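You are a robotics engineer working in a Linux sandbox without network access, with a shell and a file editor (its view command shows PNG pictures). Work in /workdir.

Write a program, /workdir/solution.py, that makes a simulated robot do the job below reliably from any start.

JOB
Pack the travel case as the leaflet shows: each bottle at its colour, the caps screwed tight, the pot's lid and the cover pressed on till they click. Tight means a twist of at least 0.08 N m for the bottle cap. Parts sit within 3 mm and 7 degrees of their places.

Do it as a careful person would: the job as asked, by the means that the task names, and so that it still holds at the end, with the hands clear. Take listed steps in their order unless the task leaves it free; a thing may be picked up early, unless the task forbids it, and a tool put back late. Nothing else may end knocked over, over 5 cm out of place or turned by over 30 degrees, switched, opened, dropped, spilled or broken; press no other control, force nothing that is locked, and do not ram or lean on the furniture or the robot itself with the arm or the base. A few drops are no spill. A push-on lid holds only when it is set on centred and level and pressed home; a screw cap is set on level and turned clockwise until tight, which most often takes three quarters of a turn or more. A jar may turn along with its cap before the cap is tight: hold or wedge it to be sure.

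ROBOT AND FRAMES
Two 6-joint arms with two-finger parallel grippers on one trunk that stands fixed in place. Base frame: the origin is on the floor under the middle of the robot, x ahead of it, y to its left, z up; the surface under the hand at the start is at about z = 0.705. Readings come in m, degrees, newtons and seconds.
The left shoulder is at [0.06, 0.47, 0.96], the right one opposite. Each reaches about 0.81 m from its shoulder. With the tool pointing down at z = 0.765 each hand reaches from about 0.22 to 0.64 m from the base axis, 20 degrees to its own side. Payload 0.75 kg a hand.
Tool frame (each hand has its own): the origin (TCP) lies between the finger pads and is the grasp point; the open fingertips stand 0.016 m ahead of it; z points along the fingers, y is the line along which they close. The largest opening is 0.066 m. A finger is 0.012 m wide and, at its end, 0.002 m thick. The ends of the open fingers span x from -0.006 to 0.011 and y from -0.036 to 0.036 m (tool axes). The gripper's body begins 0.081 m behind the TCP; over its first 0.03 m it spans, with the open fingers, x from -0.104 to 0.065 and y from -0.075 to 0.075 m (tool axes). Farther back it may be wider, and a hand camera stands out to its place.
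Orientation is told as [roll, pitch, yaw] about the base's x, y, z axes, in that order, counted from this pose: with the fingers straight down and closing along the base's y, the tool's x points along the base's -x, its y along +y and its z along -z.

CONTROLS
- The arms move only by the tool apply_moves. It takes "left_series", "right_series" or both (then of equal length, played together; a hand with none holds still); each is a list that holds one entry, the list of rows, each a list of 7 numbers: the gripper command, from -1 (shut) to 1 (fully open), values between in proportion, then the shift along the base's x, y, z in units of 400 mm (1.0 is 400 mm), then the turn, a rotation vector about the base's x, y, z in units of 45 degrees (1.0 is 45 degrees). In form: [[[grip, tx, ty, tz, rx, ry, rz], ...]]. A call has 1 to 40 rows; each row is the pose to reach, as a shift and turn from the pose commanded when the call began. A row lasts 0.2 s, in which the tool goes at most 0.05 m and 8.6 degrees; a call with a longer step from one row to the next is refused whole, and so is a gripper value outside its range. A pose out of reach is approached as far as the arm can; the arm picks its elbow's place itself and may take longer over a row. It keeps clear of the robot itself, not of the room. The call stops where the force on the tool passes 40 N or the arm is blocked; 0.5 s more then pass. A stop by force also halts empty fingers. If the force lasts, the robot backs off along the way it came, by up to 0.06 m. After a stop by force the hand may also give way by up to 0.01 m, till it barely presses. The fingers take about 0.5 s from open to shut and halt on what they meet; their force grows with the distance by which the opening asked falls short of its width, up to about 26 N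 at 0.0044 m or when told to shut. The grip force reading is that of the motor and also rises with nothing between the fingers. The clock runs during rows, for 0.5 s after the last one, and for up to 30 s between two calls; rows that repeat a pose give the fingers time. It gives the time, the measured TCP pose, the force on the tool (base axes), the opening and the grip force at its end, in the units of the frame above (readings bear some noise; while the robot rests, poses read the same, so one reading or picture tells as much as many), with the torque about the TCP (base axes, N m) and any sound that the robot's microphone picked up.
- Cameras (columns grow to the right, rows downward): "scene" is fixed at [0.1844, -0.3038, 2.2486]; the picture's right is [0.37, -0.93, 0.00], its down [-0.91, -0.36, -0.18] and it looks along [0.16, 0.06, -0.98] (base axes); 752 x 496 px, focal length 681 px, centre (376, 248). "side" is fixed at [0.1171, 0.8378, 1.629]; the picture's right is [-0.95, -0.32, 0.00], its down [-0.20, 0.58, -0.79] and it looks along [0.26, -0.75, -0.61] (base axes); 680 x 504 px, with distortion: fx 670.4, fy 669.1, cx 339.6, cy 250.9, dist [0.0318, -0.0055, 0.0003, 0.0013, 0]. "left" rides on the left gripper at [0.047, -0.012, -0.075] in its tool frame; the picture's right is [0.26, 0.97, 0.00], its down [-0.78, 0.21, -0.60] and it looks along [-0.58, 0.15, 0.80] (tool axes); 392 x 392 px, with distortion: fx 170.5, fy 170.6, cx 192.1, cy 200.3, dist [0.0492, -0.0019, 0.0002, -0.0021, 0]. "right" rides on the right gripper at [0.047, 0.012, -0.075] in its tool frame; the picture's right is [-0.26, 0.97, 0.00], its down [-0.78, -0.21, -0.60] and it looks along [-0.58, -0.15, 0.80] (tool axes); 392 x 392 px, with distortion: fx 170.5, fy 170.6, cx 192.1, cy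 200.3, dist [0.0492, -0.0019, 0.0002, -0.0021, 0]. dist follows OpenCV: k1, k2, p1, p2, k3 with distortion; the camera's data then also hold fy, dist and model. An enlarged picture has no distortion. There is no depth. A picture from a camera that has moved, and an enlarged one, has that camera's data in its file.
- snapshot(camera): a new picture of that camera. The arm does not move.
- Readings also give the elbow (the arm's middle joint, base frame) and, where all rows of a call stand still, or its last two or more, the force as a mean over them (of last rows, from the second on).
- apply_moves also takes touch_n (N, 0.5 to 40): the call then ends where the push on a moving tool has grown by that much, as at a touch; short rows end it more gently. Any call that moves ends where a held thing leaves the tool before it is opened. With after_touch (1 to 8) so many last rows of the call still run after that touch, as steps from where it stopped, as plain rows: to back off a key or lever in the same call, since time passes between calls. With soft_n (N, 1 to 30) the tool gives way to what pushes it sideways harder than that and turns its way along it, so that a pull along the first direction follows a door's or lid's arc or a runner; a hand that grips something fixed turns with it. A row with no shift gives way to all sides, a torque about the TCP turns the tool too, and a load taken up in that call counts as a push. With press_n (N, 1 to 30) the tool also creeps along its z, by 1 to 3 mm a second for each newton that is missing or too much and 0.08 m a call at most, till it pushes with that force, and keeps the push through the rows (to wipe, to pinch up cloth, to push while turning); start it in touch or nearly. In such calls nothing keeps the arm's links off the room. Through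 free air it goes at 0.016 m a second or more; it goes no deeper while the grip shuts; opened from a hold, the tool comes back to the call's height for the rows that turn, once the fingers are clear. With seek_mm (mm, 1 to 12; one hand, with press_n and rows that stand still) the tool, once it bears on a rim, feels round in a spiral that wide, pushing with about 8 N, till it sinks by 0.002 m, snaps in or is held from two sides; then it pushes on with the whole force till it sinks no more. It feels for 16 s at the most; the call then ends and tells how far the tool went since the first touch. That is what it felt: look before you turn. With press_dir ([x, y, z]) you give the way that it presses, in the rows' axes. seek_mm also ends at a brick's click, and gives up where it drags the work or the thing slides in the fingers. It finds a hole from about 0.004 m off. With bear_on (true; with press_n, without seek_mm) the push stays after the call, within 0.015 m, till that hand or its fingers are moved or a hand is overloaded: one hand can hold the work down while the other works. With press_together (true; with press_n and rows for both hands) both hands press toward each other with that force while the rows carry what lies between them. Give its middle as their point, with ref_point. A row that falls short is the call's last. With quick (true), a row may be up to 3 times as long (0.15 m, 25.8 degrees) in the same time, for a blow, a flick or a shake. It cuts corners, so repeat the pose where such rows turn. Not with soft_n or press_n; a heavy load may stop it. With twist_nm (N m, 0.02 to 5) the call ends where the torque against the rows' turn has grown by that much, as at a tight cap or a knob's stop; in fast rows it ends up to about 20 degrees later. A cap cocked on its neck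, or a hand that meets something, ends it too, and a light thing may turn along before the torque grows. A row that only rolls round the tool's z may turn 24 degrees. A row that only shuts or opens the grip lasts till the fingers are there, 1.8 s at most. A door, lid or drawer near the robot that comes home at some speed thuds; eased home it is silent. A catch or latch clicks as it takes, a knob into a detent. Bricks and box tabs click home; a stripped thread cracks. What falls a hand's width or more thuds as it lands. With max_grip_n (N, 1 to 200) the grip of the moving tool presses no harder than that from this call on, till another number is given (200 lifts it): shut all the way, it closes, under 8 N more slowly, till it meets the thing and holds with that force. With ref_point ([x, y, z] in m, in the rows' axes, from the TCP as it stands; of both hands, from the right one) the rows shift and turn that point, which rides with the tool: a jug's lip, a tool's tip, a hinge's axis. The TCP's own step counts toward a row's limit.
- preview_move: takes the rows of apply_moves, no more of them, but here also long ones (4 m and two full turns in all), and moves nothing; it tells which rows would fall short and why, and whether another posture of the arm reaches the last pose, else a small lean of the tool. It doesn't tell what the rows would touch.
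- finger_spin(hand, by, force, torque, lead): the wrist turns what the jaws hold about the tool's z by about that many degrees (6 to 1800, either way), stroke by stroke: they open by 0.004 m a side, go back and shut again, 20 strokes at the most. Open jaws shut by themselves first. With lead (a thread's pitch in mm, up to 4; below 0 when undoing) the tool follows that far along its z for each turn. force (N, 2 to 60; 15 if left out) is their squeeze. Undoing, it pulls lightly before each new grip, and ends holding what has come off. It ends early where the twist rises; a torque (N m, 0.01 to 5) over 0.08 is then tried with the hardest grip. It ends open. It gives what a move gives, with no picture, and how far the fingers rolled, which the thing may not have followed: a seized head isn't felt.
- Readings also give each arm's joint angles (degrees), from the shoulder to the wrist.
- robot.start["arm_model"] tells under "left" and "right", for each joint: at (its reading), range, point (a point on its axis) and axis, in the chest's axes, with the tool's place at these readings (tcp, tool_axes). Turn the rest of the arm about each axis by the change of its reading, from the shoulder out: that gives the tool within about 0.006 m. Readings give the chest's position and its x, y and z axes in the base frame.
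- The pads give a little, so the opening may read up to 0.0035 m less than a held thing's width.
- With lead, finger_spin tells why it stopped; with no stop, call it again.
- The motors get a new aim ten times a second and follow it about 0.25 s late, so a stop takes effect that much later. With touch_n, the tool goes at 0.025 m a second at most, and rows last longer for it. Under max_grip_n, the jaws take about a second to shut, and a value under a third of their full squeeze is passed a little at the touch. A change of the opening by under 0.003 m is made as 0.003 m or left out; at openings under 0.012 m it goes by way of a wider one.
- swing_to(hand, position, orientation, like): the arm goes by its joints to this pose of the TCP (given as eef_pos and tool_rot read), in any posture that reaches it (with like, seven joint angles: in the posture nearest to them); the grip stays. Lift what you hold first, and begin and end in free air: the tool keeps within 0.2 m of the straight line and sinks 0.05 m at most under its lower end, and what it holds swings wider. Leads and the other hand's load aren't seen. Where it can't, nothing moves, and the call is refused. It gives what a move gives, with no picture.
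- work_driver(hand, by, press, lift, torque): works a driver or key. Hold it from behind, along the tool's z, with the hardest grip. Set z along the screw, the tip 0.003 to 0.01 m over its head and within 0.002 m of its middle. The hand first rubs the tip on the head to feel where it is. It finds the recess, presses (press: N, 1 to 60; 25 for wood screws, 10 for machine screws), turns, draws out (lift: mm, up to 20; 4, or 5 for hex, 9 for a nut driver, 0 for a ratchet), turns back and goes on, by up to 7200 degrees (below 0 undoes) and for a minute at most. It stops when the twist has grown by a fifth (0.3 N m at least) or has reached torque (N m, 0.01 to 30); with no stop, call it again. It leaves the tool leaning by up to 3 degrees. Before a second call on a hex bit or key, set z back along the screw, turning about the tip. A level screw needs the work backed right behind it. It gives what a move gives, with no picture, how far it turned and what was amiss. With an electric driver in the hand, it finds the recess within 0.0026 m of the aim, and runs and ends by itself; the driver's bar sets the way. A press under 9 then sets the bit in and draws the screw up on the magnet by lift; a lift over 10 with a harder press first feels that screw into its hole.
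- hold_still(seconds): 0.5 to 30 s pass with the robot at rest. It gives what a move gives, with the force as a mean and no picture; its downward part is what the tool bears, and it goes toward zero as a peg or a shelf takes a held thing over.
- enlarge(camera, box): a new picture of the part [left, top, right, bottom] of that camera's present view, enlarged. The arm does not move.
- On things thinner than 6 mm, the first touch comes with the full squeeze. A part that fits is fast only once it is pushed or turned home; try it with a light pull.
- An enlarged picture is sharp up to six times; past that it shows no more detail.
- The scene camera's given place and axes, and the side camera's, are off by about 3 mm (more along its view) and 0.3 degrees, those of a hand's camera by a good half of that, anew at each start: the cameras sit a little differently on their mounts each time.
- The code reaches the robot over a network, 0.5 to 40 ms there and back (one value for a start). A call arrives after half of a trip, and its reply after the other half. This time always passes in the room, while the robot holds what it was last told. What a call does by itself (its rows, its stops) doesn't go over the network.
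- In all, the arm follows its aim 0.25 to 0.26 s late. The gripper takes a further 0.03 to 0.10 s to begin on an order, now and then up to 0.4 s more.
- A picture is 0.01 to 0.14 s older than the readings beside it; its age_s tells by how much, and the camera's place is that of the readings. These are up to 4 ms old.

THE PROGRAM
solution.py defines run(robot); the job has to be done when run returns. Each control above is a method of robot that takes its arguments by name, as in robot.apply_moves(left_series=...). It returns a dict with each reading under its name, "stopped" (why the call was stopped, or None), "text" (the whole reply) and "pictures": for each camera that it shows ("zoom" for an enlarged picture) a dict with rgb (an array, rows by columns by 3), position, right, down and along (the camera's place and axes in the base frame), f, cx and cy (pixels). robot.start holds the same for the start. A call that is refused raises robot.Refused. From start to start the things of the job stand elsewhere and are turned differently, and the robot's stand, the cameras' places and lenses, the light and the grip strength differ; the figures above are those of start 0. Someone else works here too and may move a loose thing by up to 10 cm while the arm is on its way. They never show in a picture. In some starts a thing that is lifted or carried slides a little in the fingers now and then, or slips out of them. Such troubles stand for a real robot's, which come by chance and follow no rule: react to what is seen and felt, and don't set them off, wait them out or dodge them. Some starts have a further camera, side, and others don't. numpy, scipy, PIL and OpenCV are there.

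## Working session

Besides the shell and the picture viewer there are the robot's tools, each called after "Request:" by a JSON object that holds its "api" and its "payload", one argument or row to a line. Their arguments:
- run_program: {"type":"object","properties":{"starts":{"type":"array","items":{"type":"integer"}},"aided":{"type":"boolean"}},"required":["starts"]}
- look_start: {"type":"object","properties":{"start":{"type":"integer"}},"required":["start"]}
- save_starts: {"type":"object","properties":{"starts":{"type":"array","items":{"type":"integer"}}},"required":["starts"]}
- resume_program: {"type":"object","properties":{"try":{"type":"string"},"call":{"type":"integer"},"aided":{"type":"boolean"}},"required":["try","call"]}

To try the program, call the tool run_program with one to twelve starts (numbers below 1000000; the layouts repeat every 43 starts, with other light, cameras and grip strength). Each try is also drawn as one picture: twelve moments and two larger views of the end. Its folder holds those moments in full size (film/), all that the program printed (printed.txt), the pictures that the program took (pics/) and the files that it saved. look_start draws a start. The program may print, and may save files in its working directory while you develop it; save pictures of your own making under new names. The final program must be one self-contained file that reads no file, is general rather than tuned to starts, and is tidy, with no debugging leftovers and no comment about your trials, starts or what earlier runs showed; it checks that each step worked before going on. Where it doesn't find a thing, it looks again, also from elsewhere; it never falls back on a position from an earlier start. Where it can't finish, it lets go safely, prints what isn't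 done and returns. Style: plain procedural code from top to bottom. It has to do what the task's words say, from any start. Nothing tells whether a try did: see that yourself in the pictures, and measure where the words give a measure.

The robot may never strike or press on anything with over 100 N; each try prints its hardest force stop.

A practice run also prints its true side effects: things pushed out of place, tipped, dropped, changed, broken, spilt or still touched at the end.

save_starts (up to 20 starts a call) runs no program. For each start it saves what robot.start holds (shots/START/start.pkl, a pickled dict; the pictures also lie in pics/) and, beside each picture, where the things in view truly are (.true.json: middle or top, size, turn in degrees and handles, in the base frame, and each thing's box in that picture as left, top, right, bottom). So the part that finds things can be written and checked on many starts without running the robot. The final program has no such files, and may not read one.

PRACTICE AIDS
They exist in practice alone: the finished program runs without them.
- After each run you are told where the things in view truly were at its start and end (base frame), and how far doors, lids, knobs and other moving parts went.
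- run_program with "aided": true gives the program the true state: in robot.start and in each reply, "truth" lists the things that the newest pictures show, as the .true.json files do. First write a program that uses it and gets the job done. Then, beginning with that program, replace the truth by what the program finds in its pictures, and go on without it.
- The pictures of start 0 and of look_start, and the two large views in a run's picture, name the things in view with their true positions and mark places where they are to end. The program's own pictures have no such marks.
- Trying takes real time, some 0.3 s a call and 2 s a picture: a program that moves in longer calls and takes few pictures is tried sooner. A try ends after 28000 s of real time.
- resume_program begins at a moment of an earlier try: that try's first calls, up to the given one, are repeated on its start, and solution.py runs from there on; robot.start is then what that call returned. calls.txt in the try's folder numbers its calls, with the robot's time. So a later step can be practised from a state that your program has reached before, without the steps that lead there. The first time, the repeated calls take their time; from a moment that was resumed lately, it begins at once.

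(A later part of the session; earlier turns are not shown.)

```bash
cd /workdir; cat src/g_find.py src/x_dev.py src/x_flip.py
```

```text
# ---------------------------------------------------------------- finding things

LEVEL, ON_SIDE, ON_FACE, OVERTURNED = np.eye(3), about(0, np.pi / 2), about(1, np.pi / 2), about(1, np.pi)
ROUND = ("bottle", "cap", "pot", "lid")
ASKEW = about(1, 0.4)
RESTS = {"bottle": [LEVEL, ON_FACE], "cap": [LEVEL, ASKEW, ON_FACE], "pot": [LEVEL, ON_FACE, OVERTURNED],
         "lid": [LEVEL, ON_FACE], "soap": [LEVEL, ON_SIDE, ON_FACE], "cover": [LEVEL, ON_SIDE]}
TABLE = np.array([0.47, 0, TABLE_Z]), np.array([0.3, 0.55])    # middle and half size of the searched area


def grid(half, gap):
    x, y = (np.arange(-(size // gap), size // gap + 0.5) * gap for size in np.broadcast_to(half, 2))
    return np.stack(np.meshgrid(x, y, 0), -1).reshape(-1, 3)


def over_board(points, margin=0.0):
    board = world.things.get("board")
    return board is None or (abs((points - board.p) @ board.R)[..., :2] < np.array([0.26, 0.16]) - margin).all(-1)


def mark(thing):
    """The point by which a thing is searched: its middle, or the cover's handle."""
    return placed(thing, np.array([0, 0, 0.089])) if thing.kind == "cover" else middle(thing)


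def grounded(thing):
    """The thing raised or lowered so that it lies on the board or the table."""
    if thing.kind == "board":
        return moved(thing, np.r_[thing.p[:2], BOARD_Z], thing.R)
    points = placed(thing, np.vstack([part.corners for part in thing.pieces]))
    floor = BOARD_Z if over_board(middle(thing), -0.04 if thing.kind == "cover" else 0) else TABLE_Z
    return moved(thing, thing.p + (floor - points[:, 2].min()) * UP, thing.R)


def stood(thing, R, place):
    thing = moved(thing, np.zeros(3), R)
    return grounded(moved(thing, place - mark(thing), R))


def scan(view, thing, shifts, gap):
    """How well the thing's outline suits the view at each shift, give or take the gap."""
    total, count = np.zeros(len(shifts)), 0
    gap = gap * view.f / norm(thing.p - view.p)
    for corners, colour in [hull for part in [thing, *contents(thing)] for hull in outlines(part)]:
        points, normals = contour(view, corners)
        points, normals = points[::len(points) // 32 + 1], normals[::len(points) // 32 + 1]
        pixels = project(view, points)
        depth = np.minimum(gap, 0.8 * ((pixels - pixels.mean(0)) * normals).sum(1))[:, None]
        pixels = project(view, points + shifts[:, None])
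        inner, outer = sample(view.image, pixels - depth * normals), sample(view.image, pixels + gap * normals)
        contrast = norm(inner - outer) / (norm(inner + outer) / 2 + 20)
        weight = np.ptp(corners, axis=0).max() ** 0.5
        total += weight * (contrast / (contrast + 0.1) * edge_likeness(inner, outer, colour)).mean(1)
        count += weight
    return total / count


def promise(view, thing, scale):
    """A chart of the view that is over 0.25 where the thing's mark may lie. Scale: pixels to the metre."""
    def blurred(chart, metres):
        return cv2.GaussianBlur(chart, (0, 0), metres * scale)

    logs = np.log(view.image + 8)
    if thing.colour in HUES:
        return blurred(likeness(view.image, thing.colour), 0.012 if thing.kind == "case" else 0.003)
    if thing.kind == "cover":
        return 6 * (blurred(logs[..., 2] - logs[..., 0], 0.003) - blurred(logs[..., 2] - logs[..., 0], 0.012))
    if thing.kind == "board":
        return np.ones_like(logs[..., 0])
    detail = abs(blurred(logs[..., 1], 0.001) - blurred(logs[..., 1], 0.003))
    return 25 * blurred(np.minimum(detail, 0.04), 0.008) * likeness(blurred(view.image, 0.003), "white")


def guesses(view, thing, others, area):
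    """Resting poses of the thing that suit the view, with their scores, and the spacing of those tried."""
    size = np.ptp(corners_of(moved(thing, thing.p, LEVEL)), axis=0).max()
    gap = max(0.0035, size / 42)
    chart = promise(view, thing, view.f / norm(area[0] - view.p))
    blockers = [t for t in [*others, *view.fingers] if t.kind in ("deck", "leaflet", "finger")]
    found = []
    for cell in area[0] + grid(area[1] + 13 * gap, 27 * gap):
        for rest in RESTS.get(thing.kind, [LEVEL]):
            shifts = grid(13.5 * gap, gap)
            marks = mark(stood(thing, rest, cell)) + shifts
            keep = in_sight(view, marks, blockers) & (sample(chart, project(view, marks)) > 0.25)
            keep &= (abs(marks - area[0])[:, :2] < area[1]).all(1)
            for other in others if thing.kind != "board" else ():
                keep[keep] = distance(other, marks[keep]) > 0.002
            shifts = shifts[keep]
            upright = thing.kind in ROUND and abs(rest[2, 2]) > 0.99
            halves = (0,) if upright or thing.kind in ("board", "soap") else (0, np.pi)
            for half in halves if len(shifts) else ():
                yaws = [0] if upright else half + np.linspace(0, np.pi, int(size / gap), endpoint=False)
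                scores = np.array([scan(view, stood(thing, about(2, yaw) @ rest, cell), shifts, gap) for yaw in yaws])
                i, j = np.unravel_index(scores.argmax(), scores.shape)
                found.append((scores[i, j], stood(thing, about(2, yaws[i]) @ rest, cell + shifts[j])))
    return sorted(found, key=lambda pair: -pair[0]), gap


def askew(thing):
    return abs(thing.R[2]).max() < 0.998 and not (thing.kind in ROUND and abs(thing.R[2, 2]) < 0.06)


def levelled(thing):
    """The thing tipped back onto the side that is nearest to lying flat."""
    axis = thing.R[:, abs(thing.R[2]).argmax()]
    spin = np.cross(axis * np.sign(axis[2]), UP)
    return grounded(shifted(thing, np.r_[0, 0, 0, spin / np.sinc(np.arcsin(norm(spin)) / np.pi)], middle(thing)))


def right_way_round(view, thing):
    """A cap or a lid, turned end for end if need be: its open end shows a bright rim round a dark hollow."""
    facing = (view.p - middle(thing)) @ thing.R[:, 2] / norm(view.p - middle(thing))
    radius, _, height = thing.pieces[0].corners.max(0)
    rim, within = (sample(view.image, project(view, placed(thing, ring(radius - inset, height * (facing > 0))))).sum(1)
                   for inset in (0.0018, 0.0045))
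    hollow = np.median((rim + 12) / (within + 12))
    log('   hollow', thing.kind, '%.2f %.2f' % (facing, hollow)) if hollow > 1.1 or facing < -0.3 else 0  #D
    if facing > 0.3 and hollow > 1.13 or facing < -0.5 and hollow < 1.06:
        return shifted(thing, np.r_[0, 0, 0, np.pi * thing.R[:, 1]], middle(thing))
    return thing


def fit_resting(view, thing, doubt, others):
    """Fits a thing that lies flat; lets it lean or lie higher only if that fits clearly better."""
    size = np.ptp(corners_of(thing), axis=0).max()
    yaw = 0.01 if thing.kind in ROUND and abs(thing.R[2, 2]) > 0.7 else np.degrees(2 * doubt / size)
    height = 0.015 if thing.kind == "board" else 0.0008
    spread = spread_of([doubt, doubt, height], [0.01, 0.01, yaw])
    flat, share = refit(view, levelled(thing) if askew(thing) else thing, spread, doubt, others)
    for shift in sorted(grid([0.016, 0.011], 0.005), key=norm) if thing.kind == "case" else ():
        if share < 0.8:
            other, better = refit(view, moved(thing, placed(thing, shift), thing.R), spread, doubt, others)
            if better > share + 0.03:
                flat, share = other, better
    if askew(thing) or share < 0.8 and not thing.packed and thing.kind not in ("board", "case"):
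        free, better = refit(view, thing if askew(thing) else flat, spread_of(0.003, np.degrees(0.005 / size)), 0.004, others)
        if better > share + (0.12 if askew(thing) else 0.15):
            flat, share = free, better - 0.1
    if thing.kind in ("cap", "lid") and share > 0.65 and not thing.packed:
        flat = right_way_round(view, flat)
    return flat, share


def refutations(thing):
    """How often a thing of this kind has turned out not to be at this place."""
    return sum(wrong.kind == thing.kind and norm(middle(wrong) - middle(thing)) < 0.015 for wrong in world.refuted)


def search(camera, view, thing, others, area, hints=()):
    """Searches a view for a thing and checks the best guesses and the hints in enlarged pictures. Gives it or None."""
    found, gap = guesses(view, thing, others, area)
    found = [pair for pair in found[:40] if refutations(pair[1]) < 3][:8] + [(1, hint) for hint in hints]
    least = 0.63 if thing.kind == "cover" and world.idle < 4 else 0.5
    best, best_score, best_merit = None, 0, 0
    for score, guess in found:
        close = score > max(0.12, 0.7 * best_score) and close_up(camera, corners_of(guess, 3 * gap))
        if close:
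            guess, share = fit_resting(close, guess, 1.5 * gap, others)
            guess.share = share - 0.08 * (guess.R[2, 2] < 0.7 and thing.kind != "cover")
            merit = guess.share - 0.12 * refutations(guess)
            log('   guess', thing.kind, '%.2f %.2f' % (score, guess.share), middle(guess) * 1e3, guess.R[2, 2].round(2))  #D
            if guess.share > least and merit > best_merit:
                best, best_score, best_merit = guess, score, merit
    return best


def find_leaflet(view):
    """Finds the leaflet on its stand beside the board, by its print. The start picture shows what an arm hides."""
    place = world.things["board"].p * [1, 1, 0] + [0, -0.5, TABLE_Z]
    scale = view.f / norm(place - view.p)
    view.image = np.maximum(view.image, world.cameras["scene"].image)
    light = np.log(view.image.sum(2) + 24)
    paper = cv2.morphologyEx(light, cv2.MORPH_CLOSE, np.ones((int(0.02 * scale) | 1,) * 2))
    ink = ramp(paper - light, 0.1, 0.4) * ramp(paper - np.percentile(paper, 90), -0.6, -0.3)
    ink = np.minimum(cv2.GaussianBlur(ink.astype(np.float32), (0, 0), 0.006 * scale), 0.15)
    spots = grid(1.25, 0.1)
    sign = 1.0 * (abs(spots).max(1) < 0.95) - (abs(spots).max(1) > 1.05)
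    spots = SHEET.mean(0) + spots[:, :2] @ (SHEET[[2, 1]] - SHEET[0]) / 2
    places, turns = place + grid(0.15, 0.008), [about(2, yaw) for yaw in np.radians(np.arange(-135, -75, 3))]
    scores = np.array([sample(ink, project(view, spots @ R.T + places[:, None])) @ sign for R in turns])
    i, j = np.unravel_index(scores.argmax(), scores.shape)
    leaflet = new_thing("leaflet", "white", places[j], turns[i])
    if scores.max() > 10:
        world.things["leaflet"] = refit(view, leaflet, spread_of([0.01, 0.01, 0.0003], [0.01, 0.01, 3]), 0.012, [])[0]


def overview(area):
    return close_up("scene", area[0] + plate(*np.outer(area[1] + 0.05, [-1, 1]).ravel(), 0.03))


def round_board():
    return world.things["board"].p + [0, 0.06, 0], np.array([0.21, 0.37])


def map_table():
    """Finds the board and the leaflet. The board's known size tells the scene camera's true height."""
    view, fixed = overview(TABLE), others_than()
    case = search("scene", view, new_thing(*KIT["case"], TABLE[0], LEVEL), fixed, TABLE)
    for area in ([(case.p, 0.12)] if case else []) + [TABLE]:
        board = search("scene", view, new_thing("board", "dark", TABLE[0], LEVEL), fixed, area)
        if board:
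            world.scene_shift = (BOARD_Z - board.p[2]) * UP
            world.things["board"] = grounded(board)
            return find_leaflet(snapshot("scene"))
    raise Trouble("the board was not found")


def missing():
    return [name for name in KIT if name not in world.things and name not in world.fastened]


def lodgings(name):
    """How a thing that has been in a hand may have dropped into its place, or be wedged there."""
    if name not in world.handled or name == "case" or "case" not in world.things:
        return []
    place = seat(name)
    ways = [(THREAD * (place.kind == "cap"), 0)]
    if name not in HOSTS and name != "cover":
        ways += [(0.65 * (MOUTH[place.kind] - SEAT[place.kind]), lean) for lean in (-0.2, 0.2)]
    return [shifted(place, np.r_[height * UP, lean * place.R[:, 1]], place.p) for height, lean in ways]


def search_scene(names):
    """Searches the scene camera's view for these things: round the board, then on the whole table."""
    for area in (round_board(), TABLE):
        view = overview(area) if names else None
        for name in list(names):
            thing = new_thing(*KIT[name], area[0], LEVEL)
            thing = search("scene", view, thing, others_than(thing, world.things.get(name)), area, lodgings(name))
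            if thing:
                enter(name, thing)
                names = [other for other in names if other != name]


def search_by_hand():
    """Takes the hands' cameras over the table till the missing things are found."""
    for x, y in ((-0.12, -0.15), (0.08, -0.15), (-0.12, 0.08), (0.08, 0.1), (-0.12, 0.3), (0.08, 0.33), (0, -0.33)):
        place = world.things["board"].p + [x, y, 0]
        arm, area = world.arms["left" if place[1] > 0 else "right"], (place, 0.14)
        park(world.arms["right" if place[1] > 0 else "left"])
        if missing() and look_down(arm, place, 0, 0, 1.0):
            view = close_up(arm.name, place + plate(-0.17, 0.17, -0.17, 0.17, 0.02))
            for name in missing():
                thing = new_thing(*KIT[name], place, LEVEL)
                thing = search(arm.name, view, thing, others_than(thing), area)
                if thing and thing.share > 0.65:
                    enter(name, thing)
    park(arm)


def survey():
    """Brings the map up to date: things may have been moved, or have slipped."""
    for arm in world.arms.values():
        park(arm)
    view, lost = overview(round_board()), missing()
    for name, thing in list(world.things.items()):
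        if name in KIT and not thing.packed:
            found, share = fit_resting(view, thing, 0.006, others_than(thing))
            if share < 0.55:
                lost.append(name)
            elif norm(middle(found) - middle(thing)) > 0.003 and not askew(found):
                enter(name, found)
            log('   survey', name, '%.2f' % share, (middle(found) - middle(thing)) * 1e3) if share < .6 or norm(middle(found) - middle(thing)) > 0.003 else 0  #D
    log('SURVEY', lost); dump('survey', view, [t for n, t in world.things.items() if n in KIT])  #D
    search_scene(lost)
    search_by_hand()

import pickle
np.set_printoptions(precision=1,suppress=True,linewidth=190)
LOG=open('log.txt','w')
def log(*a): print(*a,file=LOG,flush=True)
def dump(name,view,things,others=()):
    dump.n=getattr(dump,'n',0)+1; name=name.replace(' ','_')
    pickle.dump((Record(**{**vars(view),'image':view.image.astype(np.uint8)}),things,others),open('v%03d_%s.pkl'%(dump.n,name),'wb'))
    import json; json.dump(getattr(dump,'truth',None),open('t%03d.json'%dump.n,'w'),default=lambda o:np.array(o).tolist())
    k=2 if view.image.shape[1]<400 else 1
    im=cv2.resize((255*(view.image/255)**0.6).astype(np.uint8),None,fx=k,fy=k,interpolation=cv2.INTER_CUBIC)
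    for t in things:
        for corners,col in outlines(t,view.f/norm(t.p-view.p)>3200):
            P,N=contour(view,corners); ok=in_sight(view,P,[b for b in [*things,*others,*view.fingers] if b is not t and b.kind not in('board','case')])
            if t.kind in ('bottle','pot'): ok&=~hides(t,view.p,2*P-view.p,-0.0003)
            if ok.any():
                for u,o in zip(project(view,P[ok]),find_edges(view,P[ok],N[ok],col,3)): cv2.circle(im,tuple(((u+.5)*k-.5).round().astype(int)),k,(0,255,0) if abs(o)<1.2 else (255,0,0),-1)
    cv2.putText(im,'%d %s'%(dump.n,name),(5,30),0,1.1,(255,255,0),2); cv2.imwrite('d%03d_%s.jpg'%(dump.n,name),im[...,::-1]); LOG.write('   [%d]\n'%dump.n)
def state(arm,tag):
    r=world.reading; p,R=tool(arm); h=arm.name
    print(arm.side,*arm.command,*arm.q,*r[h+'_wrist_force'],*r[h+'_moment'],file=open('k.txt','a'))
    extra={k:str(v)[:90] for k,v in r.items() if k in('heard','stopped') and v}
    log(' %-9s'%tag,'t%.0f'%r['time_s'],'z%.1f'%((p[2]-BOARD_Z)*1000),miss(arm)[:3]*1000,np.degrees(miss(arm)[3:]),'Fz%.0f'%r[h+'_wrist_force'][2],'Mz%.2f'%r[h+'_moment'][2],'w%.1f'%(arm.width*1000),extra or '')
class Counted:
    cap=2200
    def __init__(s,robot,n=0): s.r,s.n,s.start,s.Refused=robot,n,robot.start,robot.Refused
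    def __getattr__(s,k):
        f=getattr(s.r,k)
        def g(**kw):
            s.n+=1; r=f(**kw)
            if r.get('time_s',0)>s.cap: raise RuntimeError('dev time cap')
            if r.get('truth') and k in('enlarge','snapshot'): dump.truth=r['truth']
            return r
        return g
def save_state(tag=''):
    pickle.dump({k:v for k,v in vars(world).items() if k!='robot'},open('state_%d.pkl'%world.robot.n,'wb')); log('STATE',tag,world.robot.n)
def restore(robot,path):
    n=int(path.split('_')[-1][:-4]); vars(world).update(pickle.load(open('/workdir/runs/'+path,'rb'))); world.robot=Counted(robot,n); take_reading(robot.start)
    for t in world.things.values(): t.pieces=SHAPES[t.kind]
main=run
def run(robot):
    import traceback
    try: run2(robot)
    except Exception: log(traceback.format_exc()[-900:]); print('CRASH',traceback.format_exc()[-300:])
def run2(robot): main(Counted(robot))
def go_on():
    try:
        work()
        for arm in world.arms.values(): park(arm)
    except Trouble as t: print('Stopped',t)
    print(to_do(sum(STEPS,[])))

FLIPS={(0.419,-0.097):['green cap','lid'],(0.417,-0.124):['lid'],(0.36,-0.17):['pink cap']}
work0=work
def flip(name):
    global right_way_round
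    t=world.things[name]; enter(name,shifted(t,np.r_[0,0,0,0,np.pi,0],middle(t)))
    keep=right_way_round; right_way_round=lambda v,t:t
    for _ in range(3):
        if world.things[name].R[2,2]>0.5: break
        try:
            survey(); move=plan(world.things[name],[seat(name)],[0],True)
            log('FLIP',name,move and move.arm.name)
            if not move: break
            take(name,move); set_down(name,move)
        except Trouble as e:
            log('TROUBLE',e); free_hands(name)
        if name not in world.things: break
    right_way_round=keep; log('FLIPPED',name)
def work():
    c=[t['centre'] for t in world.robot.start['truth'] if t['name']=='travel case'][0]
    for k,names in FLIPS.items():
        if norm(np.array(c[:2])-k)<0.003:
            for name in names: flip(name)
    work0()
```

```bash
cd /workdir; cat src/h_plan.py src/f_calib.py
```

```text
# ---------------------------------------------------------------- planning
# A thing goes to its goal in one move, or by way of rests on the board where it changes hands or grip.

def both_ways(*angles):
    return sorted({sign * angle for angle in angles for sign in (1, -1)})


# Point on the thing, turn of the jaws from the thing's y, width there, and the tool's leans from the thing's top.
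ANY_LEAN = both_ways(0, 15, 22, 30, 37, 45, 52, 60, 75, 90, 105, 120, 135)
GRIPS = {
    "bottle": [((0, 0, 0.047), 0, 0.032, ANY_LEAN)],
    "cap": [((0, 0, 0.0125), 0, 0.025, [0]), ((0, 0, 0.010), 0, 0.025, [lean for lean in ANY_LEAN if lean])],
    "pot": [((0, 0, 0.022), 0, 0.038, ANY_LEAN)],
    "lid": [((0, 0, 0.0085), 0, 0.038, ANY_LEAN)],
    "soap": [((0, 0, 0.043), 0, 0.036, ANY_LEAN), ((0, 0, 0.043), 90, 0.022, ANY_LEAN)],
    "case": [((x, 0, 0.027), 0, 0.0485, both_ways(0, 15, 30, 40)) for x in (0, -0.03, 0.03)],
    # The cover: by the handle's sides, by the handle's ends, or by the rim of an end wall.
    "cover": [((0, 0, 0.0905), 0, 0.014, both_ways(0, 15, 30, 40)),
              ((0, 0, 0.0912), 90, 0.05, both_ways(30, 37, 45, 52, 60, 65, 70, 75, 80))]
    + [((x, y, 0.007), 90 * side, 0.002, [lean * side - 2.5]) for x in (-0.103, 0.103) for side in (1, -1)
       for y, lean in ((-0.013, 125), (-0.012, 130), (-0.007, 135), (-0.002, 140), (0, 145), (0.005, 150))],
}
LIFT, BACK_OFF, SCREW_REACH, THIN = 0.025, 0.05, 0.565, 0.005
HAND_CORNERS = np.vstack([part.corners for part in PALM])


def grips(kind):
    """The grips on a kind of thing; each has as many tool poses (in the thing's frame) as the thing has like sides."""
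    copies = np.array([about(2, angle) for angle in np.radians(np.arange(0, 360, 15 if kind in ROUND else 180))])
    found = []
    for point, yaw, width, leans in GRIPS[kind]:
        for lean in leans:
            R = about(2, np.radians(yaw)) @ about(1, np.radians(lean)) @ DOWN
            p = point - R @ (PINCH + [0 if kind == "cap" else 0.002, 0, 0])
            packs = lean == 0 if kind == "cap" else abs(lean) <= 45 and (yaw == 0 or kind != "cover")
            cost = (lean if lean > 0 else -2 * lean) / 40 if packs else np.inf
            extra = {"case": 20 * abs(point[0]), "cover": 3 if width < THIN else 3 * ramp(abs(lean), 60, 90),
                     "soap": 3 * (0 < lean < 55)}.get(kind, 0)    # seen end-on, the soap does not show how it leans
            for R, p in [(R, p)] + [(R * [-1, -1, 1], p + 0.004 * R[:, 0])] * (kind == "case"):
                sides = copies[:1] if kind == "case" else copies
                found.append(Record(p=sides @ p, R=sides @ R, width=width, packing=cost,
                                    cost=2 + extra))
    return found


def strain(arm, p, R, lift):
    """How ill it suits the arm to come to these tool poses and to lift them; inf where it can't."""
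    q = np.degrees(solve(arm, p, R))
    cost = (3 * ramp(q[..., 2], 55, 28) ** 2 + ramp(q[..., 4], 35, 12) + ramp(abs(q[..., 3]), 60, 170)
            + 2 * ramp(abs(q[..., 5]), 140, 170) + ramp(-R[..., 2, 2], 1, 0.5))
    for shift in (lift * UP, -BACK_OFF * R[..., 2]):
        other = np.degrees(solve(arm, p + shift, R))
        cost += ramp(other[..., 2], 40, 26) + 5 * ramp(abs(other - q).max(-1), 30, 90)
    cost[p[..., 2] + (R[..., 2, :] @ HAND_CORNERS.T).min(-1) < BOARD_Z + 0.006] = np.inf
    spare = np.minimum(q - np.degrees(LOW), np.degrees(HIGH) - q).min(-1)
    return np.where((spare > 2.5) & (cost < 9), cost + 3 * ramp(spare, 7, 2.5), np.inf)


def jaw_room(arm, p, R, lift, opening, others):
    """The room round the hand at a grip, backed off from it and lifted."""
    poses = [joints(arm, p + shift, R) for shift in (0, -BACK_OFF * R[:, 2], -BACK_OFF / 2 * R[:, 2], lift * UP)]
    if any(q is None for q in poses):
        return -1
    return min(hand_room(arm, q, opening, others) for q in poses)


def free_rests(thing, turns, gap, room):
    """The poses in which the thing can lie on the board with this much room round it."""
    board, others = world.things["board"], [t for t in others_than(thing) if t.kind != "board"]
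    places, rests = placed(board, grid([0.26, 0.16], gap)), []
    for R in turns:
        first = grounded(moved(thing, board.p - R @ middle(moved(thing, np.zeros(3), LEVEL)), R))
        corners = corners_of(first)
        edges = np.linspace(corners[:, None], corners[None], int(np.ptp(corners, axis=0).max() / 0.012) + 2)
        edges = np.unique((edges.reshape(-1, 3) / 0.008).round(), axis=0) * 0.008
        shifts = places - board.p
        shifts = shifts[over_board(corners + shifts[:, None], 0.004).all(1)]
        for other in others:
            near = distance(other, middle(first) + shifts) < norm(np.ptp(corners, axis=0)) / 2 + room
            near[near] = distance(other, edges + shifts[near][:, None]).min(1) < room
            shifts = shifts[~near]
        rests += [moved(first, first.p + shift, R) for shift in shifts]
    return rests


def relays(thing):
    turns = [LEVEL]
    if thing.kind not in ROUND or thing.R[2, 2] < -0.5:
        rests = RESTS[thing.kind] if thing.kind not in ROUND else [ON_FACE]
        turns += [about(2, yaw) @ rest for rest in rests for yaw in np.radians(np.arange(0, 360, 20))]
    return free_rests(thing, turns, 0.03 if len(turns) == 1 or thing.kind == "cover" else 0.06, 0.02)


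def swung(thing, grip, angle):
    """The thing turned flat about the point where this grip pinches it."""
    return shifted(thing, np.r_[0, 0, 0, angle * UP], placed(thing, grip[0] + grip[1] @ PINCH))


def plan(thing, goals, costs, packing, swing=0.0):
    """The first move of the best way to one of the goals, or None.

    With a swing, the jaws come aslant to a thin wall and turn the thing by that angle as they shut.
    """
    poses = [thing, *goals, *(relays(thing) if packing else [])]
    ends, others = 1 + np.arange(len(goals)), others_than(thing)
    ways = [(arm, grip) for arm in world.arms.values() for grip in grips(thing.kind)]
    lifts = np.full(len(poses), LIFT)
    if packing:
        lifts[ends] = HOVER[thing.kind] - SEAT[thing.kind]
    places, axes = np.array([pose.p for pose in poses])[:, None], np.array([pose.R for pose in poses])[:, None]
    table = np.zeros((len(poses), len(ways), len(ways[0][1].p)))
    for k, (arm, grip) in enumerate(ways):
        p, R = places + (axes @ grip.p[..., None])[..., 0], axes @ grip.R
        p[0], R[0] = p[0] + (R[0] - about(2, swing) @ R[0]) @ PINCH, about(2, swing) @ R[0]
        table[:, k] = strain(arm, p, R, lifts[:, None, None]) + grip.cost
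        for failed in world.failed:
            if failed.hand == arm.name:
                table[:, k] += 1.5 * ((norm(p - failed.p) < 0.03) & ((R * failed.R).sum((2, 3)) > 2.7))
        if swing and grip.width > THIN:
            table[0, k] = np.inf
        if packing:
            table[ends, k] += grip.packing
        if packing and thing.kind == "cap":
            roll = np.nan_to_num(np.degrees(solve(arm, p[ends], R[ends]))[..., 5])
            table[ends, k] += np.where(roll < -45, ramp(roll, -150, -45), np.inf)
    table[ends] += np.reshape(costs, (-1, 1, 1))
    checked, best = np.zeros(table.shape, bool), table.min(2)

    def check(i, k, copy):
        arm, grip = ways[k]
        pose = poses[i] if i else swung(thing, (grip.p[copy], grip.R[copy]), swing)
        p, R = placed(pose, grip.p[copy]), pose.R @ grip.R[copy]
        room = jaw_room(arm, p, R, lifts[i], grip.width + 0.008, others + contents(pose))
        if swing and not i:
            room = min(room, clearance(placed(pose, SKINS[pose.kind]), others, floor=False))
        table[i, k, copy] += 3 * ramp(room, 0.012, 0.001) if room > 0.001 else np.inf
        checked[i, k, copy], best[i, k] = True, table[i, k].min()

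    for turns in range(1, 3000):
        if turns % 150 == 0:
            table[~checked] += 0.5    # a long search settles for what it has checked
            best[:] = table.min(2)
        reached, steps = np.r_[0, np.full(len(poses) - 1, np.inf)], []
        for _ in range(4 if packing else 1):
            holding = reached[:, None] + best
            holding[ends] = np.inf
            resting = holding.min(0) + best
            resting[0] = np.inf
            reached = resting.min(1)
            steps.append((reached, resting.argmin(1), holding.argmin(0)))
        totals = np.array([step[0][ends] for step in steps])
        if packing and thing.kind == "cap" and askew(thing):
            totals[0] = np.inf
        if not np.isfinite(totals.min()):
            return None
        count, i = np.unravel_index(totals.argmin(), totals.shape)
        i, route = ends[i], []
        for _, way, source in steps[count::-1]:
            route, i = [(source[way[i]], way[i]), (i, way[i])] + route, source[way[i]]
        route = [(i, k, table[i, k].argmin()) for i, k in route]
        unchecked = [entry for entry in route if not checked[entry]]
        if not unchecked:
            (_, k, take), (i, _, put) = route[:2]
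            arm, grip = ways[k]
            log('PLAN', thing.kind, '%.1f' % totals.min(), [(ways[k][0].name[0], int(k) % (len(ways) // 2), *(middle(poses[i])[:2] * 100).round().astype(int).tolist()) for i, k, _ in route[1::2]], checked.sum(), swing)  #D
            start, end = (Record(hand=arm.name, p=placed(pose, grip.p[copy]), R=pose.R @ grip.R[copy])
                          for pose, copy in ((thing, take), (poses[i], put)))
            return Record(arm=arm, width=grip.width, take=(grip.p[take], grip.R[take]), swing=swing, goal=poses[i],
                          start=start, end=end, put=end.R, last=packing and i in ends)
        for entry in unchecked:
            check(*entry)
    return None


def neck_reach(case):
    """How far the worst placed bottle's neck is from the nearer shoulder."""
    necks = placed(case, np.outer([PLACES[colour] for colour in ("pink", "yellow", "green")], [1, 0, 0]))
    return np.min([norm((necks - arm.shoulder)[:, :2]) for arm in world.arms.values()], axis=0).max()


def plan_shift(thing, cost_of):
    """The move of a thing to the free place on the board that costs least."""
    turns = [about(2, np.radians(yaw)) @ thing.R for yaw in both_ways(0, 12, 24, 45, 70, 90)]
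    if thing.kind in ROUND and thing.R[2, 2] > 0.7:
        turns = [LEVEL]
    goals = free_rests(thing, turns, 0.008, 0.016)
    costs = np.array([cost_of(goal) + 3 * norm(turn_between(thing.R, goal.R)) for goal in goals])
    order = [i for i in costs.argsort()[:400] if np.isfinite(costs[i])]
    return plan(thing, [goals[i] for i in order], costs[order], False) if order else None


def plan_case():
    """The least move of the case that brings the bottles' necks under an upright hand."""
    def cost_of(goal):
        reach = neck_reach(goal)
        return 60 * norm(goal.p - case.p) + 1.5 * ramp(reach, SCREW_REACH - 0.025, SCREW_REACH) if reach < SCREW_REACH else np.inf

    case = world.things["case"]
    return plan_shift(case, cost_of)


def plan_clearing(name):
    """Finds a thing that keeps the hand from this one, and a move that gets it out of the way."""
    thing, goal, everything = world.things[name], seat(name), world.things
    loose = [other for other in KIT if other != name and other in everything and not everything[other].packed]
    for other in sorted(loose, key=lambda other: distance(everything[other], middle(thing)))[:3]:
        world.things = {key: t for key, t in everything.items() if key != other and not (other == "case" and t.packed)}
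        move = plan(thing, [goal], [0], True)
        world.things = everything
        if not move:
            continue
        q = joints(move.arm, placed(thing, move.take[0]), thing.R @ move.take[1])
        hand = hand_points(move.arm, q, FULL_OPEN)
        shadow = hand[hand[:, 2] < BOARD_Z + 0.15][::4] * [1, 1, 0] + (BOARD_Z + 0.005) * UP

        def cost_of(rest):
            room = distance(rest, shadow).min()
            if room < 0.02 or other == "case" and name != "cover" and neck_reach(rest) > SCREW_REACH:
                return np.inf
            return 20 * norm(rest.p - everything[other].p) + 5 * ramp(room, 0.07, 0.02)

        move = plan_shift(everything[other], cost_of)
        if move:
            return other, move
    return name, None

# ---------------------------------------------------------------- calibrating the arms
# arm.error holds six joint offsets and the shift of the arm against the map.

ERROR_SPREAD = np.diag(np.r_[np.radians([1, 1, 1, 2.5, 2.5, 2.5]), 0.01, 0.01, 0.001] ** 2)


def calibrate_mount(arm, views):
    """Finds where the camera sits on the hand from the outlines of the fingers."""
    views, jaws = [moved(view, *arm.mount) for view in views], fingers(np.zeros(3), np.eye(3), arm.width)
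    best = Record(fitting=0, twist=np.zeros(6))
    for start in sorted(np.vstack([grid(0.0031, 0.003) + z * UP for z in (-0.004, 0, 0.004)]), key=norm):
        fit = align(views, jaws, np.zeros(3), spread_of(0.002, 0.01), (8, 5, 3, 2), start=np.r_[start, 0, 0, 0])
        if fit.fitting > max(best.fitting, 0.5 * fit.in_view) and norm(fit.twist) < 0.009:
            best = fit
        if best.fitting > 0.88 * fit.in_view:
            break
    log('mount', arm.name, best.twist[:3] * 1e3, '%.2f' % (best.fitting / fit.in_view), start * 1e3)  #D
    arm.mount = arm.mount[0] - best.twist[:3], arm.mount[1]


def rough_turn(view, things, pivot):
    """The turn of the map about the pivot that best matches its colours and the board's rim to the view."""
    angles = np.radians(np.arange(-7.5, 7.6, 1.5))
    turns = np.stack(np.meshgrid(angles, angles, angles), -1).reshape(-1, 3)
    matrices = turn(turns).transpose(0, 2, 1)
    score = np.zeros(len(turns))
    for thing in things:
        points, _ = contour(view, placed(thing, thing.pieces[0].corners))
        if thing.kind == "board":
            corners = placed(thing, plate(-0.26, 0.26, -0.16, 0.16, 0))
            points = np.linspace(corners, np.roll(corners, 1, 0), 20).reshape(-1, 3)
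            points = points[in_sight(view, points, view.fingers, 0.008)]
            light = cv2.GaussianBlur(np.log(view.image.sum(2) + 12), (0, 0), 1.5)
            if len(points):
                inner, outer = (sample(light, project(view, (thing.p + k * (points - thing.p) - pivot) @ matrices + pivot))
                                for k in (0.96, 1.04))
                score += np.clip(2 * (outer - inner), 0, 1).sum(1)
        elif thing.colour in HUES:
            points = (0.7 * points + 0.3 * points.mean(0))[::3]
            points = points[in_sight(view, points, view.fingers, 0.008)]
            chart = cv2.GaussianBlur(likeness(view.image, thing.colour), (0, 0), 2.5)
            if len(points):
                score += sample(chart, project(view, (points - pivot) @ matrices + pivot)).sum(1)
    return turns[score.argmax()]


def calibrate_joints(arm, q, view, things):
    """Improves the joint offsets by one view of the mapped things (a Kalman step). False if it shows too little."""
    mount_camera(view, arm, q)
    p, _, J, _ = chain(arm, q + arm.error[:6])
    p, effect = p + arm.error[6:], -np.c_[J, np.eye(6, 3)]
    spread = effect @ arm.spread @ effect.T + spread_of(0.0007, 0.25)
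    rough = np.zeros(6)
    if np.trace(spread[3:, 3:]) > np.radians(2) ** 2:
        rough[3:] = rough_turn(view, things, view.p)
        rough[:3] = np.cross(rough[3:], p - view.p)
    fit = align([view], things, p, spread, (8, 5, 3, 2), start=rough)
    log('  calib', fit.fitting, fit.in_view, fit.twist[:3] * 1e3, np.degrees(fit.twist[3:]))  #D
    if fit.fitting < max(60, 0.4 * fit.in_view):
        return False
    gain = arm.spread @ effect.T @ np.linalg.inv(spread)
    arm.error += gain @ fit.twist
    arm.spread = arm.spread - gain @ (spread - np.linalg.inv(fit.information)) @ gain.T
    return True


def look_down(arm, place, yaw, lean=0.0, height=0.95):
    """Takes the hand over a place, or as near to it as it reaches, its camera facing along the yaw."""
    out = (place - arm.shoulder) * [1, 1, 0]
    p = (arm.shoulder + out * min(1, 0.54 / norm(out))) * [1, 1, 0] + height * UP
    q = joints(arm, p, about(2, yaw) @ about(1, lean) @ DOWN)
    if q is None or room_at(arm, q) < 0.03:
        return False
    travel(arm, q)
    return True


def calibrate(arm):
    """Looks at the board from several sides to learn the hand's true pose."""
    board, readings, views = world.things["board"], [], []
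    things = [thing for thing in world.things.values() if thing.kind not in ("cover", "leaflet", "deck")]
    for x, y, yaw, lean in ((-0.1, 0.12, 0, 0), (-0.06, 0, 70, 0), (0, 0.1, 30, 0), (-0.12, 0.02, -30, -12),
                            (0, 0.16, -80, 10), (0.08, 0.08, -160, 0), (-0.05, 0.1, -110, 0), (0, 0, 0, 10)):
        if look_down(arm, board.p + [x, y * arm.side, 0], np.radians(yaw) * arm.side, np.radians(lean)):
            readings.append(arm.q)
            views.append(snapshot(arm.name))
    if views:
        calibrate_mount(arm, views)
    if sum(calibrate_joints(arm, q, view, things) for q, view in zip(readings, views)) < 3:
        raise Trouble(f"the {arm.name} arm could not be calibrated")
```

```bash
cd /workdir; cat src/c_vision.py src/e_route.py
```

```text
# ---------------------------------------------------------------- seeing

# Hue angle, its tolerance and the least saturation, in the plane of log(R/G) and log(B/G).
HUES = {"blue": (125, 30, 0.30), "pink": (20, 26, 0.25), "purple": (66, 23, 0.22),
        "yellow": (-82, 17, 0.55), "orange": (-50, 18, 0.5), "green": (-148, 31, 0.35)}


def grain_of(image):
    """The usual difference between pixels close by, taken as an edge is."""
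    image = cv2.blur(image, (1, 3))
    return np.median(norm(image[::3, 2:] - image[::3, :-2]))


def view_from(picture, arm=None):
    """A picture without distortion and its camera; a hand's camera is put where the calibration has it."""
    image, f = picture["rgb"].astype(np.float32), picture["f"]
    centre = np.array([picture["cx"], picture["cy"]]) - 0.5
    if "dist" in picture:
        lens = np.array([[f, 0, centre[0]], [0, picture["fy"], centre[1]], [0, 0, 1]])
        f *= 1 + max(0, picture["dist"][0]) * (norm(centre) / f) ** 2 * 0.8
        plain = np.array([[f, 0, centre[0]], [0, f, centre[1]], [0, 0, 1]])
        maps = cv2.initUndistortRectifyMap(lens, np.array(picture["dist"]), None, plain, image.shape[1::-1], cv2.CV_32FC1)
        image = np.clip(cv2.remap(image, *maps, cv2.INTER_CUBIC, borderMode=cv2.BORDER_REPLICATE), 0, 255)
    axes = Rotation.from_matrix(np.array([picture[k] for k in ("right", "down", "along")]).T).as_matrix()
    view = Record(image=image, f=f, centre=centre, p=np.array(picture["position"], float), R=axes, fingers=[],
                  grain=grain_of(image), lens=(picture["f"], picture.get("dist", [0])[0]))
    if arm:
        mount_camera(view, arm)
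    else:
        view.p += world.scene_shift
    return view


def mount_camera(view, arm, q=None):
    p, R = tool(arm, q)
    view.p, view.R, view.fingers = p + R @ arm.mount[0], R @ arm.mount[1], fingers(p, R, arm.width)


def project(view, points):
    local = (points - view.p) @ view.R
    return view.centre + view.f * local[..., :2] / np.maximum(local[..., 2:], 1e-3)


def sample(image, pixels):
    flat = pixels.astype(np.float32).reshape(-1, pixels.shape[-2], 2)
    found = cv2.remap(image, flat[..., 0], flat[..., 1], cv2.INTER_LINEAR)
    return found.reshape(pixels.shape[:-1] + image.shape[2:])


def in_sight(view, points, blockers, margin=0.002):
    pixels, size = project(view, points), np.array(view.image.shape[1::-1])
    seen = ((points - view.p) @ view.R[:, 2] > 0.02) & (pixels > 3).all(1) & (pixels < size - 4).all(1)
    for thing in blockers:
        if seen.any():
            seen[seen] = ~hides(thing, view.p, points[seen], margin)
    return seen


def ramp(value, low, high):
    return np.clip((value - low) / (high - low), 0, 1)


def likeness(rgb, colour):
    """How well pixels fit a colour, from 0 to 1."""
    logs = np.log(rgb + 4)
    red, blue = logs[..., 0] - logs[..., 1], logs[..., 2] - logs[..., 1]
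    strength = np.hypot(red, blue)
    if colour not in HUES:
        return ramp(strength, 0.42, 0.3)
    hue, tolerance, least = HUES[colour]
    off = (np.degrees(np.arctan2(blue, red)) - hue + 180) % 360 - 180
    return np.exp(-(off / tolerance) ** 4) * ramp(strength, 0.65 * least, 1.25 * least)


def edge_likeness(inner, outer, colour):
    """How well the colours on both sides of an edge fit the outline of a thing."""
    if colour in HUES:
        return np.clip(likeness(inner, colour) - 0.8 * likeness(outer, colour), 0, 1)
    brighter = np.log((inner.sum(-1) + 12) / (outer.sum(-1) + 12))
    if colour == "white":
        return likeness(inner, colour) * (0.6 + 0.4 * ramp(brighter, 0.02, 0.4))
    if colour == "dark":
        return likeness(inner, colour) * ramp(-brighter, 0.02, 0.4)
    return np.ones(brighter.shape)


def contour(view, corners):
    """Points along the outline of the corners' hull, and the outward normals in the picture."""
    pixels = project(view, corners)
    order = cv2.convexHull(pixels.astype(np.float32), returnPoints=False)[:, 0]
    order = np.r_[order, order[0]]
    steps = np.diff(pixels[order], axis=0)
    run = np.r_[0, np.cumsum(norm(steps))]
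    along = np.linspace(0, run[-1], int(np.clip(run[-1] / 4, 24, 240)), endpoint=False)
    i = np.searchsorted(run, along, "right") - 1
    share = ((along - run[i]) / norm(steps)[i])[:, None]
    return corners[order[i]] * (1 - share) + corners[order[i + 1]] * share, steps[i, ::-1] * [1, -1] / norm(steps)[i, None]


def outlines(thing, close=False):
    """The hulls whose outlines show in a picture, each with its colour. Seen close, a cap's rounded edge is none."""
    hulls = [(part.corners, thing.colour) for part in thing.pieces]
    if thing.kind == "case":
        hulls = [(np.vstack([corners for corners, _ in hulls]), "blue")]
        for colour in ("pink", "yellow", "green"):
            for y in (-0.0214, 0.0214):
                x = PLACES[colour]
                hulls.append((plate(x - 0.014, x + 0.014, y - 0.00225, y + 0.00225, CASE_TOP), colour))
    elif thing.kind == "cap" and not close:
        hulls.append((ring(0.012, 0.0177), "white"))
    elif thing.kind == "cover":
        hulls[1] = (hulls[1][0], "blue")
    elif thing.kind == "leaflet":
        hulls = [(SHEET, "white")]
    elif thing.kind == "finger":
        hulls = hulls[:1]
    return [(placed(thing, corners), colour) for corners, colour in hulls]


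def find_edges(view, points, normals, colour, reach):
    """For each outline point, how many pixels outward the best edge lies (nan where there is none)."""
    steps = np.arange(-reach - 3, reach + 3.01, 0.5)
    across = project(view, points)[:, None] + steps[:, None] * normals[:, None]
    rgb = sum(sample(view.image, across + k * normals[:, None, ::-1] * [1, -1]) for k in (-1, 0, 1)) / 3
    count = len(steps) - 12
    inner, outer = (sum(rgb[:, k:k + count] for k in ks) / 4 for ks in (range(4), range(9, 13)))
    step = norm(rgb[:, 8:-4] - rgb[:, 4:-8])
    contrast = step / (norm(inner + outer) / 2 + 20)
    score = contrast / (contrast + 0.1) * edge_likeness(inner, outer, colour) * np.exp(-0.5 * (steps[6:-6] / reach) ** 2)
    before, here, after = contrast[:, :-2], contrast[:, 1:-1], contrast[:, 2:]
    score = score[:, 1:-1] * ((here >= before) & (here >= after) & (here > 0.04) & (step[:, 1:-1] > 2.5 * view.grain))
    best = np.arange(len(points)), score.argmax(1)
    fine = 0.25 * (before - after)[best] / ((before - 2 * here + after)[best] - 1e-9)
    return np.where(score[best] > 0.08, steps[7:-7][best[1]] + fine, np.nan)


def measure(view, thing, blockers, reach):
    """The visible outline points, their pixel offsets and how these change as a point moves."""
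    found = [np.zeros((0, 7))]
    for corners, colour in outlines(thing, view.f / norm(thing.p - view.p) > 3200):
        points, normals = contour(view, corners)
        seen = in_sight(view, points, blockers)
        if thing.kind == "finger":
            seen &= (points - thing.p) @ thing.R[:, 2] > -0.025
        elif thing.kind in ("bottle", "pot"):
            seen &= ~hides(thing, view.p, 2 * points - view.p, -0.0003)
        elif thing.kind == "cover" and colour == "blue":
            seen &= ~hides(thing, view.p, points, -0.003)
        if seen.any():
            points, normals = points[seen], normals[seen]
            local = (points - view.p) @ view.R
            slope = np.c_[normals, -(normals * local[:, :2]).sum(1) / local[:, 2]] * view.f / local[:, 2:]
            found.append(np.c_[points, slope @ view.R.T, find_edges(view, points, normals, colour, reach)])
    found = np.vstack(found)
    return found[:, :3], found[:, 3:6], found[:, 6]


def shifted(thing, twist, pivot):
    R = turn(twist[3:])
    return moved(thing, pivot + twist[:3] + R @ (thing.p - pivot), R @ thing.R)


def align(views, things, pivot, spread, reaches, others=(), start=(0, 0, 0, 0, 0, 0)):
    """The shift and turn about the pivot that lays the things' outlines on the edges in the views.

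    Also gives its information matrix, and how many outline points fit of how many in sight.
    """
    twist, prior = np.array(start, float), np.linalg.inv(spread)
    for reach in reaches:
        trial = [shifted(thing, twist, pivot) for thing in things]
        rows, offsets = [], []
        for view in views:
            for thing in trial:
                blockers = [t for t in [*trial, *others, *view.fingers]
                            if t is not thing and t.kind != "board" and thing.kind != "finger"]
                points, slope, offset = measure(view, thing, blockers, reach)
                rows.append(np.c_[slope, np.cross(points - pivot - twist[:3], slope)])
                offsets.append(offset)
        rows, offsets = np.vstack(rows), np.hstack(offsets)
        in_view, rows, offsets = len(offsets), rows[~np.isnan(offsets)], offsets[~np.isnan(offsets)]
        step, error = np.zeros(6), np.maximum(0.25, 0.0002 * norm(rows[:, :3]))
        for scale in np.array([4, 2, 1, 1, 1]) * max(reach / 3, 0.8):
            weight = 1 / (1 + ((offsets - rows @ step) / scale) ** 2) ** 2 / error ** 2 / max(1, len(offsets) / 10)
            information = rows.T @ (rows * weight[:, None]) + prior
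            step = np.linalg.solve(information, rows.T @ (weight * offsets) - prior @ twist)
        twist = twist + step
    fitting = (abs(offsets - rows @ step) < np.maximum(1.2, 2 * error)).sum()
    return Record(twist=twist, information=information, fitting=fitting, in_view=in_view)


def spread_of(shift, spin, axes=np.eye(3)):
    """A covariance from standard deviations (m, degrees) along the given axes."""
    frame = np.kron(np.eye(2), axes)
    return frame @ np.diag(np.r_[np.broadcast_to(shift, 3), np.radians(np.broadcast_to(spin, 3))] ** 2) @ frame.T


def snapshot(camera):
    reply = world.robot.snapshot(camera=camera)
    return view_from(reply["pictures"][camera], world.arms.get(camera))


def close_up(camera, points):
    """An enlarged view that holds the points, or None where the camera is not turned to them."""
    view, arm = world.cameras[camera], world.arms.get(camera)
    if arm:
        mount_camera(view, arm)
    rays = (project(view, points) - view.centre) / view.f
    rays *= 1 + view.lens[1] * np.minimum(norm(rays), 2)[:, None] ** 2
    size = np.array(view.image.shape[1::-1])
    pixels = np.clip(view.centre + view.lens[0] * rays, 0, size)
    if np.ptp(pixels, axis=0).min() < 2:
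        return None
    least = max(1 / 6, 0.0002 * view.f / norm(points.mean(0) - view.p))
    span = size * np.clip((np.ptp(pixels, axis=0) / size).max(), least, 1)
    corner = np.clip((pixels.min(0) + pixels.max(0) - span) / 2, 0, size - span)
    box = [int(round(value)) for value in (*corner, *(corner + span))]
    reply = world.robot.enlarge(camera=camera, box=box)
    return view_from(reply["pictures"]["zoom"], arm)


def refit(view, thing, spread, doubt, others, pivot=None):
    """Fits a thing to a view, searching `doubt` metres round its outline. Gives the thing and the share that fits."""
    pivot = middle(thing) if pivot is None else pivot
    reach = int(np.clip(doubt * view.f / norm(np.vstack([corners_of(thing), pivot]) - view.p).min(), 3, 40))
    reaches = [r for r in (reach, reach // 2, reach // 4) if r > 4] + [4, 3, 3]
    fit = align([view], [thing, *contents(thing)], pivot, spread, reaches, others)
    return shifted(thing, fit.twist, pivot), fit.fitting / max(fit.in_view, 30)

# ---------------------------------------------------------------- keeping clear

LEVERS = np.array([0.75, 0.75, 0.5, 0.25, 0.25, 0.12])    # m of the hand's way for a radian of each joint


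def hand_points(arm, q, width):
    """Points on the surface of the hand and along the underside of the forearm."""
    p, R = tool(arm, q)
    blade = FINGER_SKIN + [0, width / 2, 0]
    places = chain(arm, q)[3]
    forearm = np.linspace(places[2], places[3], 10) - 0.04 * UP
    return np.vstack([np.vstack([blade, blade * [1, -1, 1], PALM_SKIN]) @ R.T + p, forearm])


def clearance(points, obstacles, floor=True):
    """The least room round the points, up to 0.04 m. The table and the board may be neared a little more."""
    room = min(0.04, points[:, 2].min() - TABLE_Z + 0.004) if floor else 0.04
    for thing in obstacles:
        if thing.kind == "board" and not floor:
            continue
        corners = corners_of(thing, 0.04)
        near = points[((points > corners.min(0)) & (points < corners.max(0))).all(1)]
        if len(near):
            room = min(room, distance(thing, near).min() + {"board": 0.004, "leaflet": -0.006}.get(thing.kind, 0))
    return room


def hand_room(arm, q, width, obstacles):
    """The room round the hand. The robot shuns its own deck by a margin, and goes by the plain readings for that."""
    points = hand_points(arm, q, width)
    room = clearance(points, obstacles)
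    if points[:-10, 0].min() < 0.25:
        as_read = hand_points(arm, q - arm.error[:6], width) - arm.error[6:]
        room = min(room, distance(world.things["deck"], as_read).min() - 0.011)
    return room


def held_pose(arm, q=None):
    p, R = tool(arm, q)
    return moved(arm.held, p + R @ arm.hold[0], R @ arm.hold[1])


def room_at(arm, q):
    """The room round the hand, as it is now, and round what it holds."""
    others = others_than(arm.held)
    room = hand_room(arm, q, arm.width, others)
    return min(room, clearance(placed(held_pose(arm, q), SKINS[arm.held.kind]), others)) if arm.held else room


def joint_steps(q0, q1):
    return list(np.linspace(q0, q1, int(abs(q1 - q0).max() / 0.12) + 2)[1:])


def is_free(arm, q0, q1, needed):
    """Whether there is this much room all along the straight way in the joints."""
    length, done = norm((q1 - q0) * LEVERS) + 1e-9, 0
    while done < length:
        room = room_at(arm, q0 + (q1 - q0) * done / length)
        if room < needed:
            return False
        done += max(0.7 * room, 0.006)
    return room_at(arm, q1) >= needed


def way_up(arm, q, height):
    """A free way from these joint readings up to a height, or None. Where it must, the hand also draws in or back."""
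    p, R = tool(arm, q)
    if height <= p[2] + 1e-6:
        return [q]
    needed = min(0.006, room_at(arm, q) - 0.001)
    inward = (arm.shoulder - p) * [1, 1, 0] / norm((arm.shoulder - p)[:2])
    for aside in (0, 0.02 * inward, 0.05 * inward, -0.04 * R[:, 2], 0.1 * inward, -0.08 * R[:, 2], [0.05, 0, 0]):
        way = line(arm, (p, R), (p + (height - p[2]) * UP + aside, R), 0.02)
        if way and all(room_at(arm, step) > needed for step in way):
            return [q] + way
    return None


def joined(stops):
    return [q for pair in zip(stops, stops[1:]) for q in joint_steps(*pair)]


def plain_way(arm, start, goal):
    """A way up, across and down, as low as there is room; or None."""
    top = max(tool(arm, start)[0][2], tool(arm, goal)[0][2])
    for needed in (0.02, 0.01):
        for height in [0, top] + [z for z in (0.82, 0.85, 0.88, 0.92, 0.97, 1.04, 1.12) if z > top]:
            up, down = (way_up(arm, q, height) or way_up(arm, q, min(height, 0.85)) for q in (start, goal))
            if not (up and down):
                continue
            first, last = up[-1], down[-1]
            for stops in ([first, last], [first, np.r_[last[:3], first[3:]], last], [first, np.r_[first[:3], last[3:]], last]):
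                if all(is_free(arm, *pair, needed) for pair in zip(stops, stops[1:])):
                    return up[1:] + joined(stops) + down[-2::-1]
    return None


def winding_way(arm, start, goal):
    """A way found by growing a tree of free steps from either end till they meet; or None."""
    needed = min(0.012, room_at(arm, start) - 0.001, room_at(arm, goal) - 0.001)
    low, high = np.maximum(np.minimum(start, goal) - 0.7, LOW), np.minimum(np.maximum(start, goal) + 0.7, HIGH)
    trees, dice = ([[start]], [[goal]]), np.random.default_rng(len(world.failed))

    def grow(tree, target):
        branch = min(tree, key=lambda branch: norm((branch[-1] - target) * LEVERS))
        for q in joint_steps(branch[-1], target):
            if not is_free(arm, branch[-1], q, needed):
                break
            branch = branch + [q]
            tree.append(branch)
        return branch

    for k in range(300 if needed > 0 else 0):
        one = grow(trees[k % 2], dice.uniform(low, high))
        other = grow(trees[1 - k % 2], one[-1])
        if norm(one[-1] - other[-1]) < 1e-6:
            way, stops = (one + other[::-1])[::-1 if k % 2 else 1], [start]
            while way:
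                i = max(i for i, q in enumerate(way) if i < 2 or is_free(arm, stops[-1], q, needed))
                stops, way = stops + [way[i]], way[i + 1:]
            return joined(stops)
    return None


def travel(arm, goal):
    """Moves through free air to these joint readings."""
    if goal is None:
        raise Trouble(f"out of reach of the {arm.name} arm")
    for _ in range(3):
        regain_track(arm)
        way = plain_way(arm, arm.goal, goal) or winding_way(arm, arm.goal, goal)
        if not way:
            raise Trouble(f"no free way for the {arm.name} arm")
        way = [q for last, q in zip([arm.goal] + way, way) if abs(q - last).max() > 1e-6] or [goal]
        if abs(goal - arm.goal)[:3].max() > 0.2:
            arm.trim = np.zeros(6)
        if follow(arm, way):
            return
        if world.reading["stopped"]:
            break
    raise Trouble(f"the {arm.name} arm was stopped on its way")


def glide(arm, p, R, pace=0.012, **options):
    """Moves the tool straight to a pose."""
    way = line(arm, tool(arm, arm.goal), (p, R), pace * 0.8)
    if way is None:
        raise Trouble(f"out of reach of the {arm.name} arm")
    return follow(arm, way, **options)


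def rise(arm, height, pace=0.012):
    p, R = tool(arm, arm.goal)
    return glide(arm, p + height * UP, R, pace)


def draw_back(arm, way=0.05, steps=1):
    """Moves the tool back along its fingers, with a pause after each step."""
    p, R = tool(arm, arm.goal)
    for step in range(steps):
        glide(arm, p - way * (step + 1) / steps * R[:, 2], R)


def park(arm):
    """Draws the arm back to where it hides nothing from the fixed cameras."""
    R = about(2, 0.4 * arm.side)
    goal = joints(arm, arm.shoulder + R @ [0.25, 0, 0.19], R @ DOWN)
    if abs(goal - arm.goal).max() > 0.1:
        travel(arm, goal)
```

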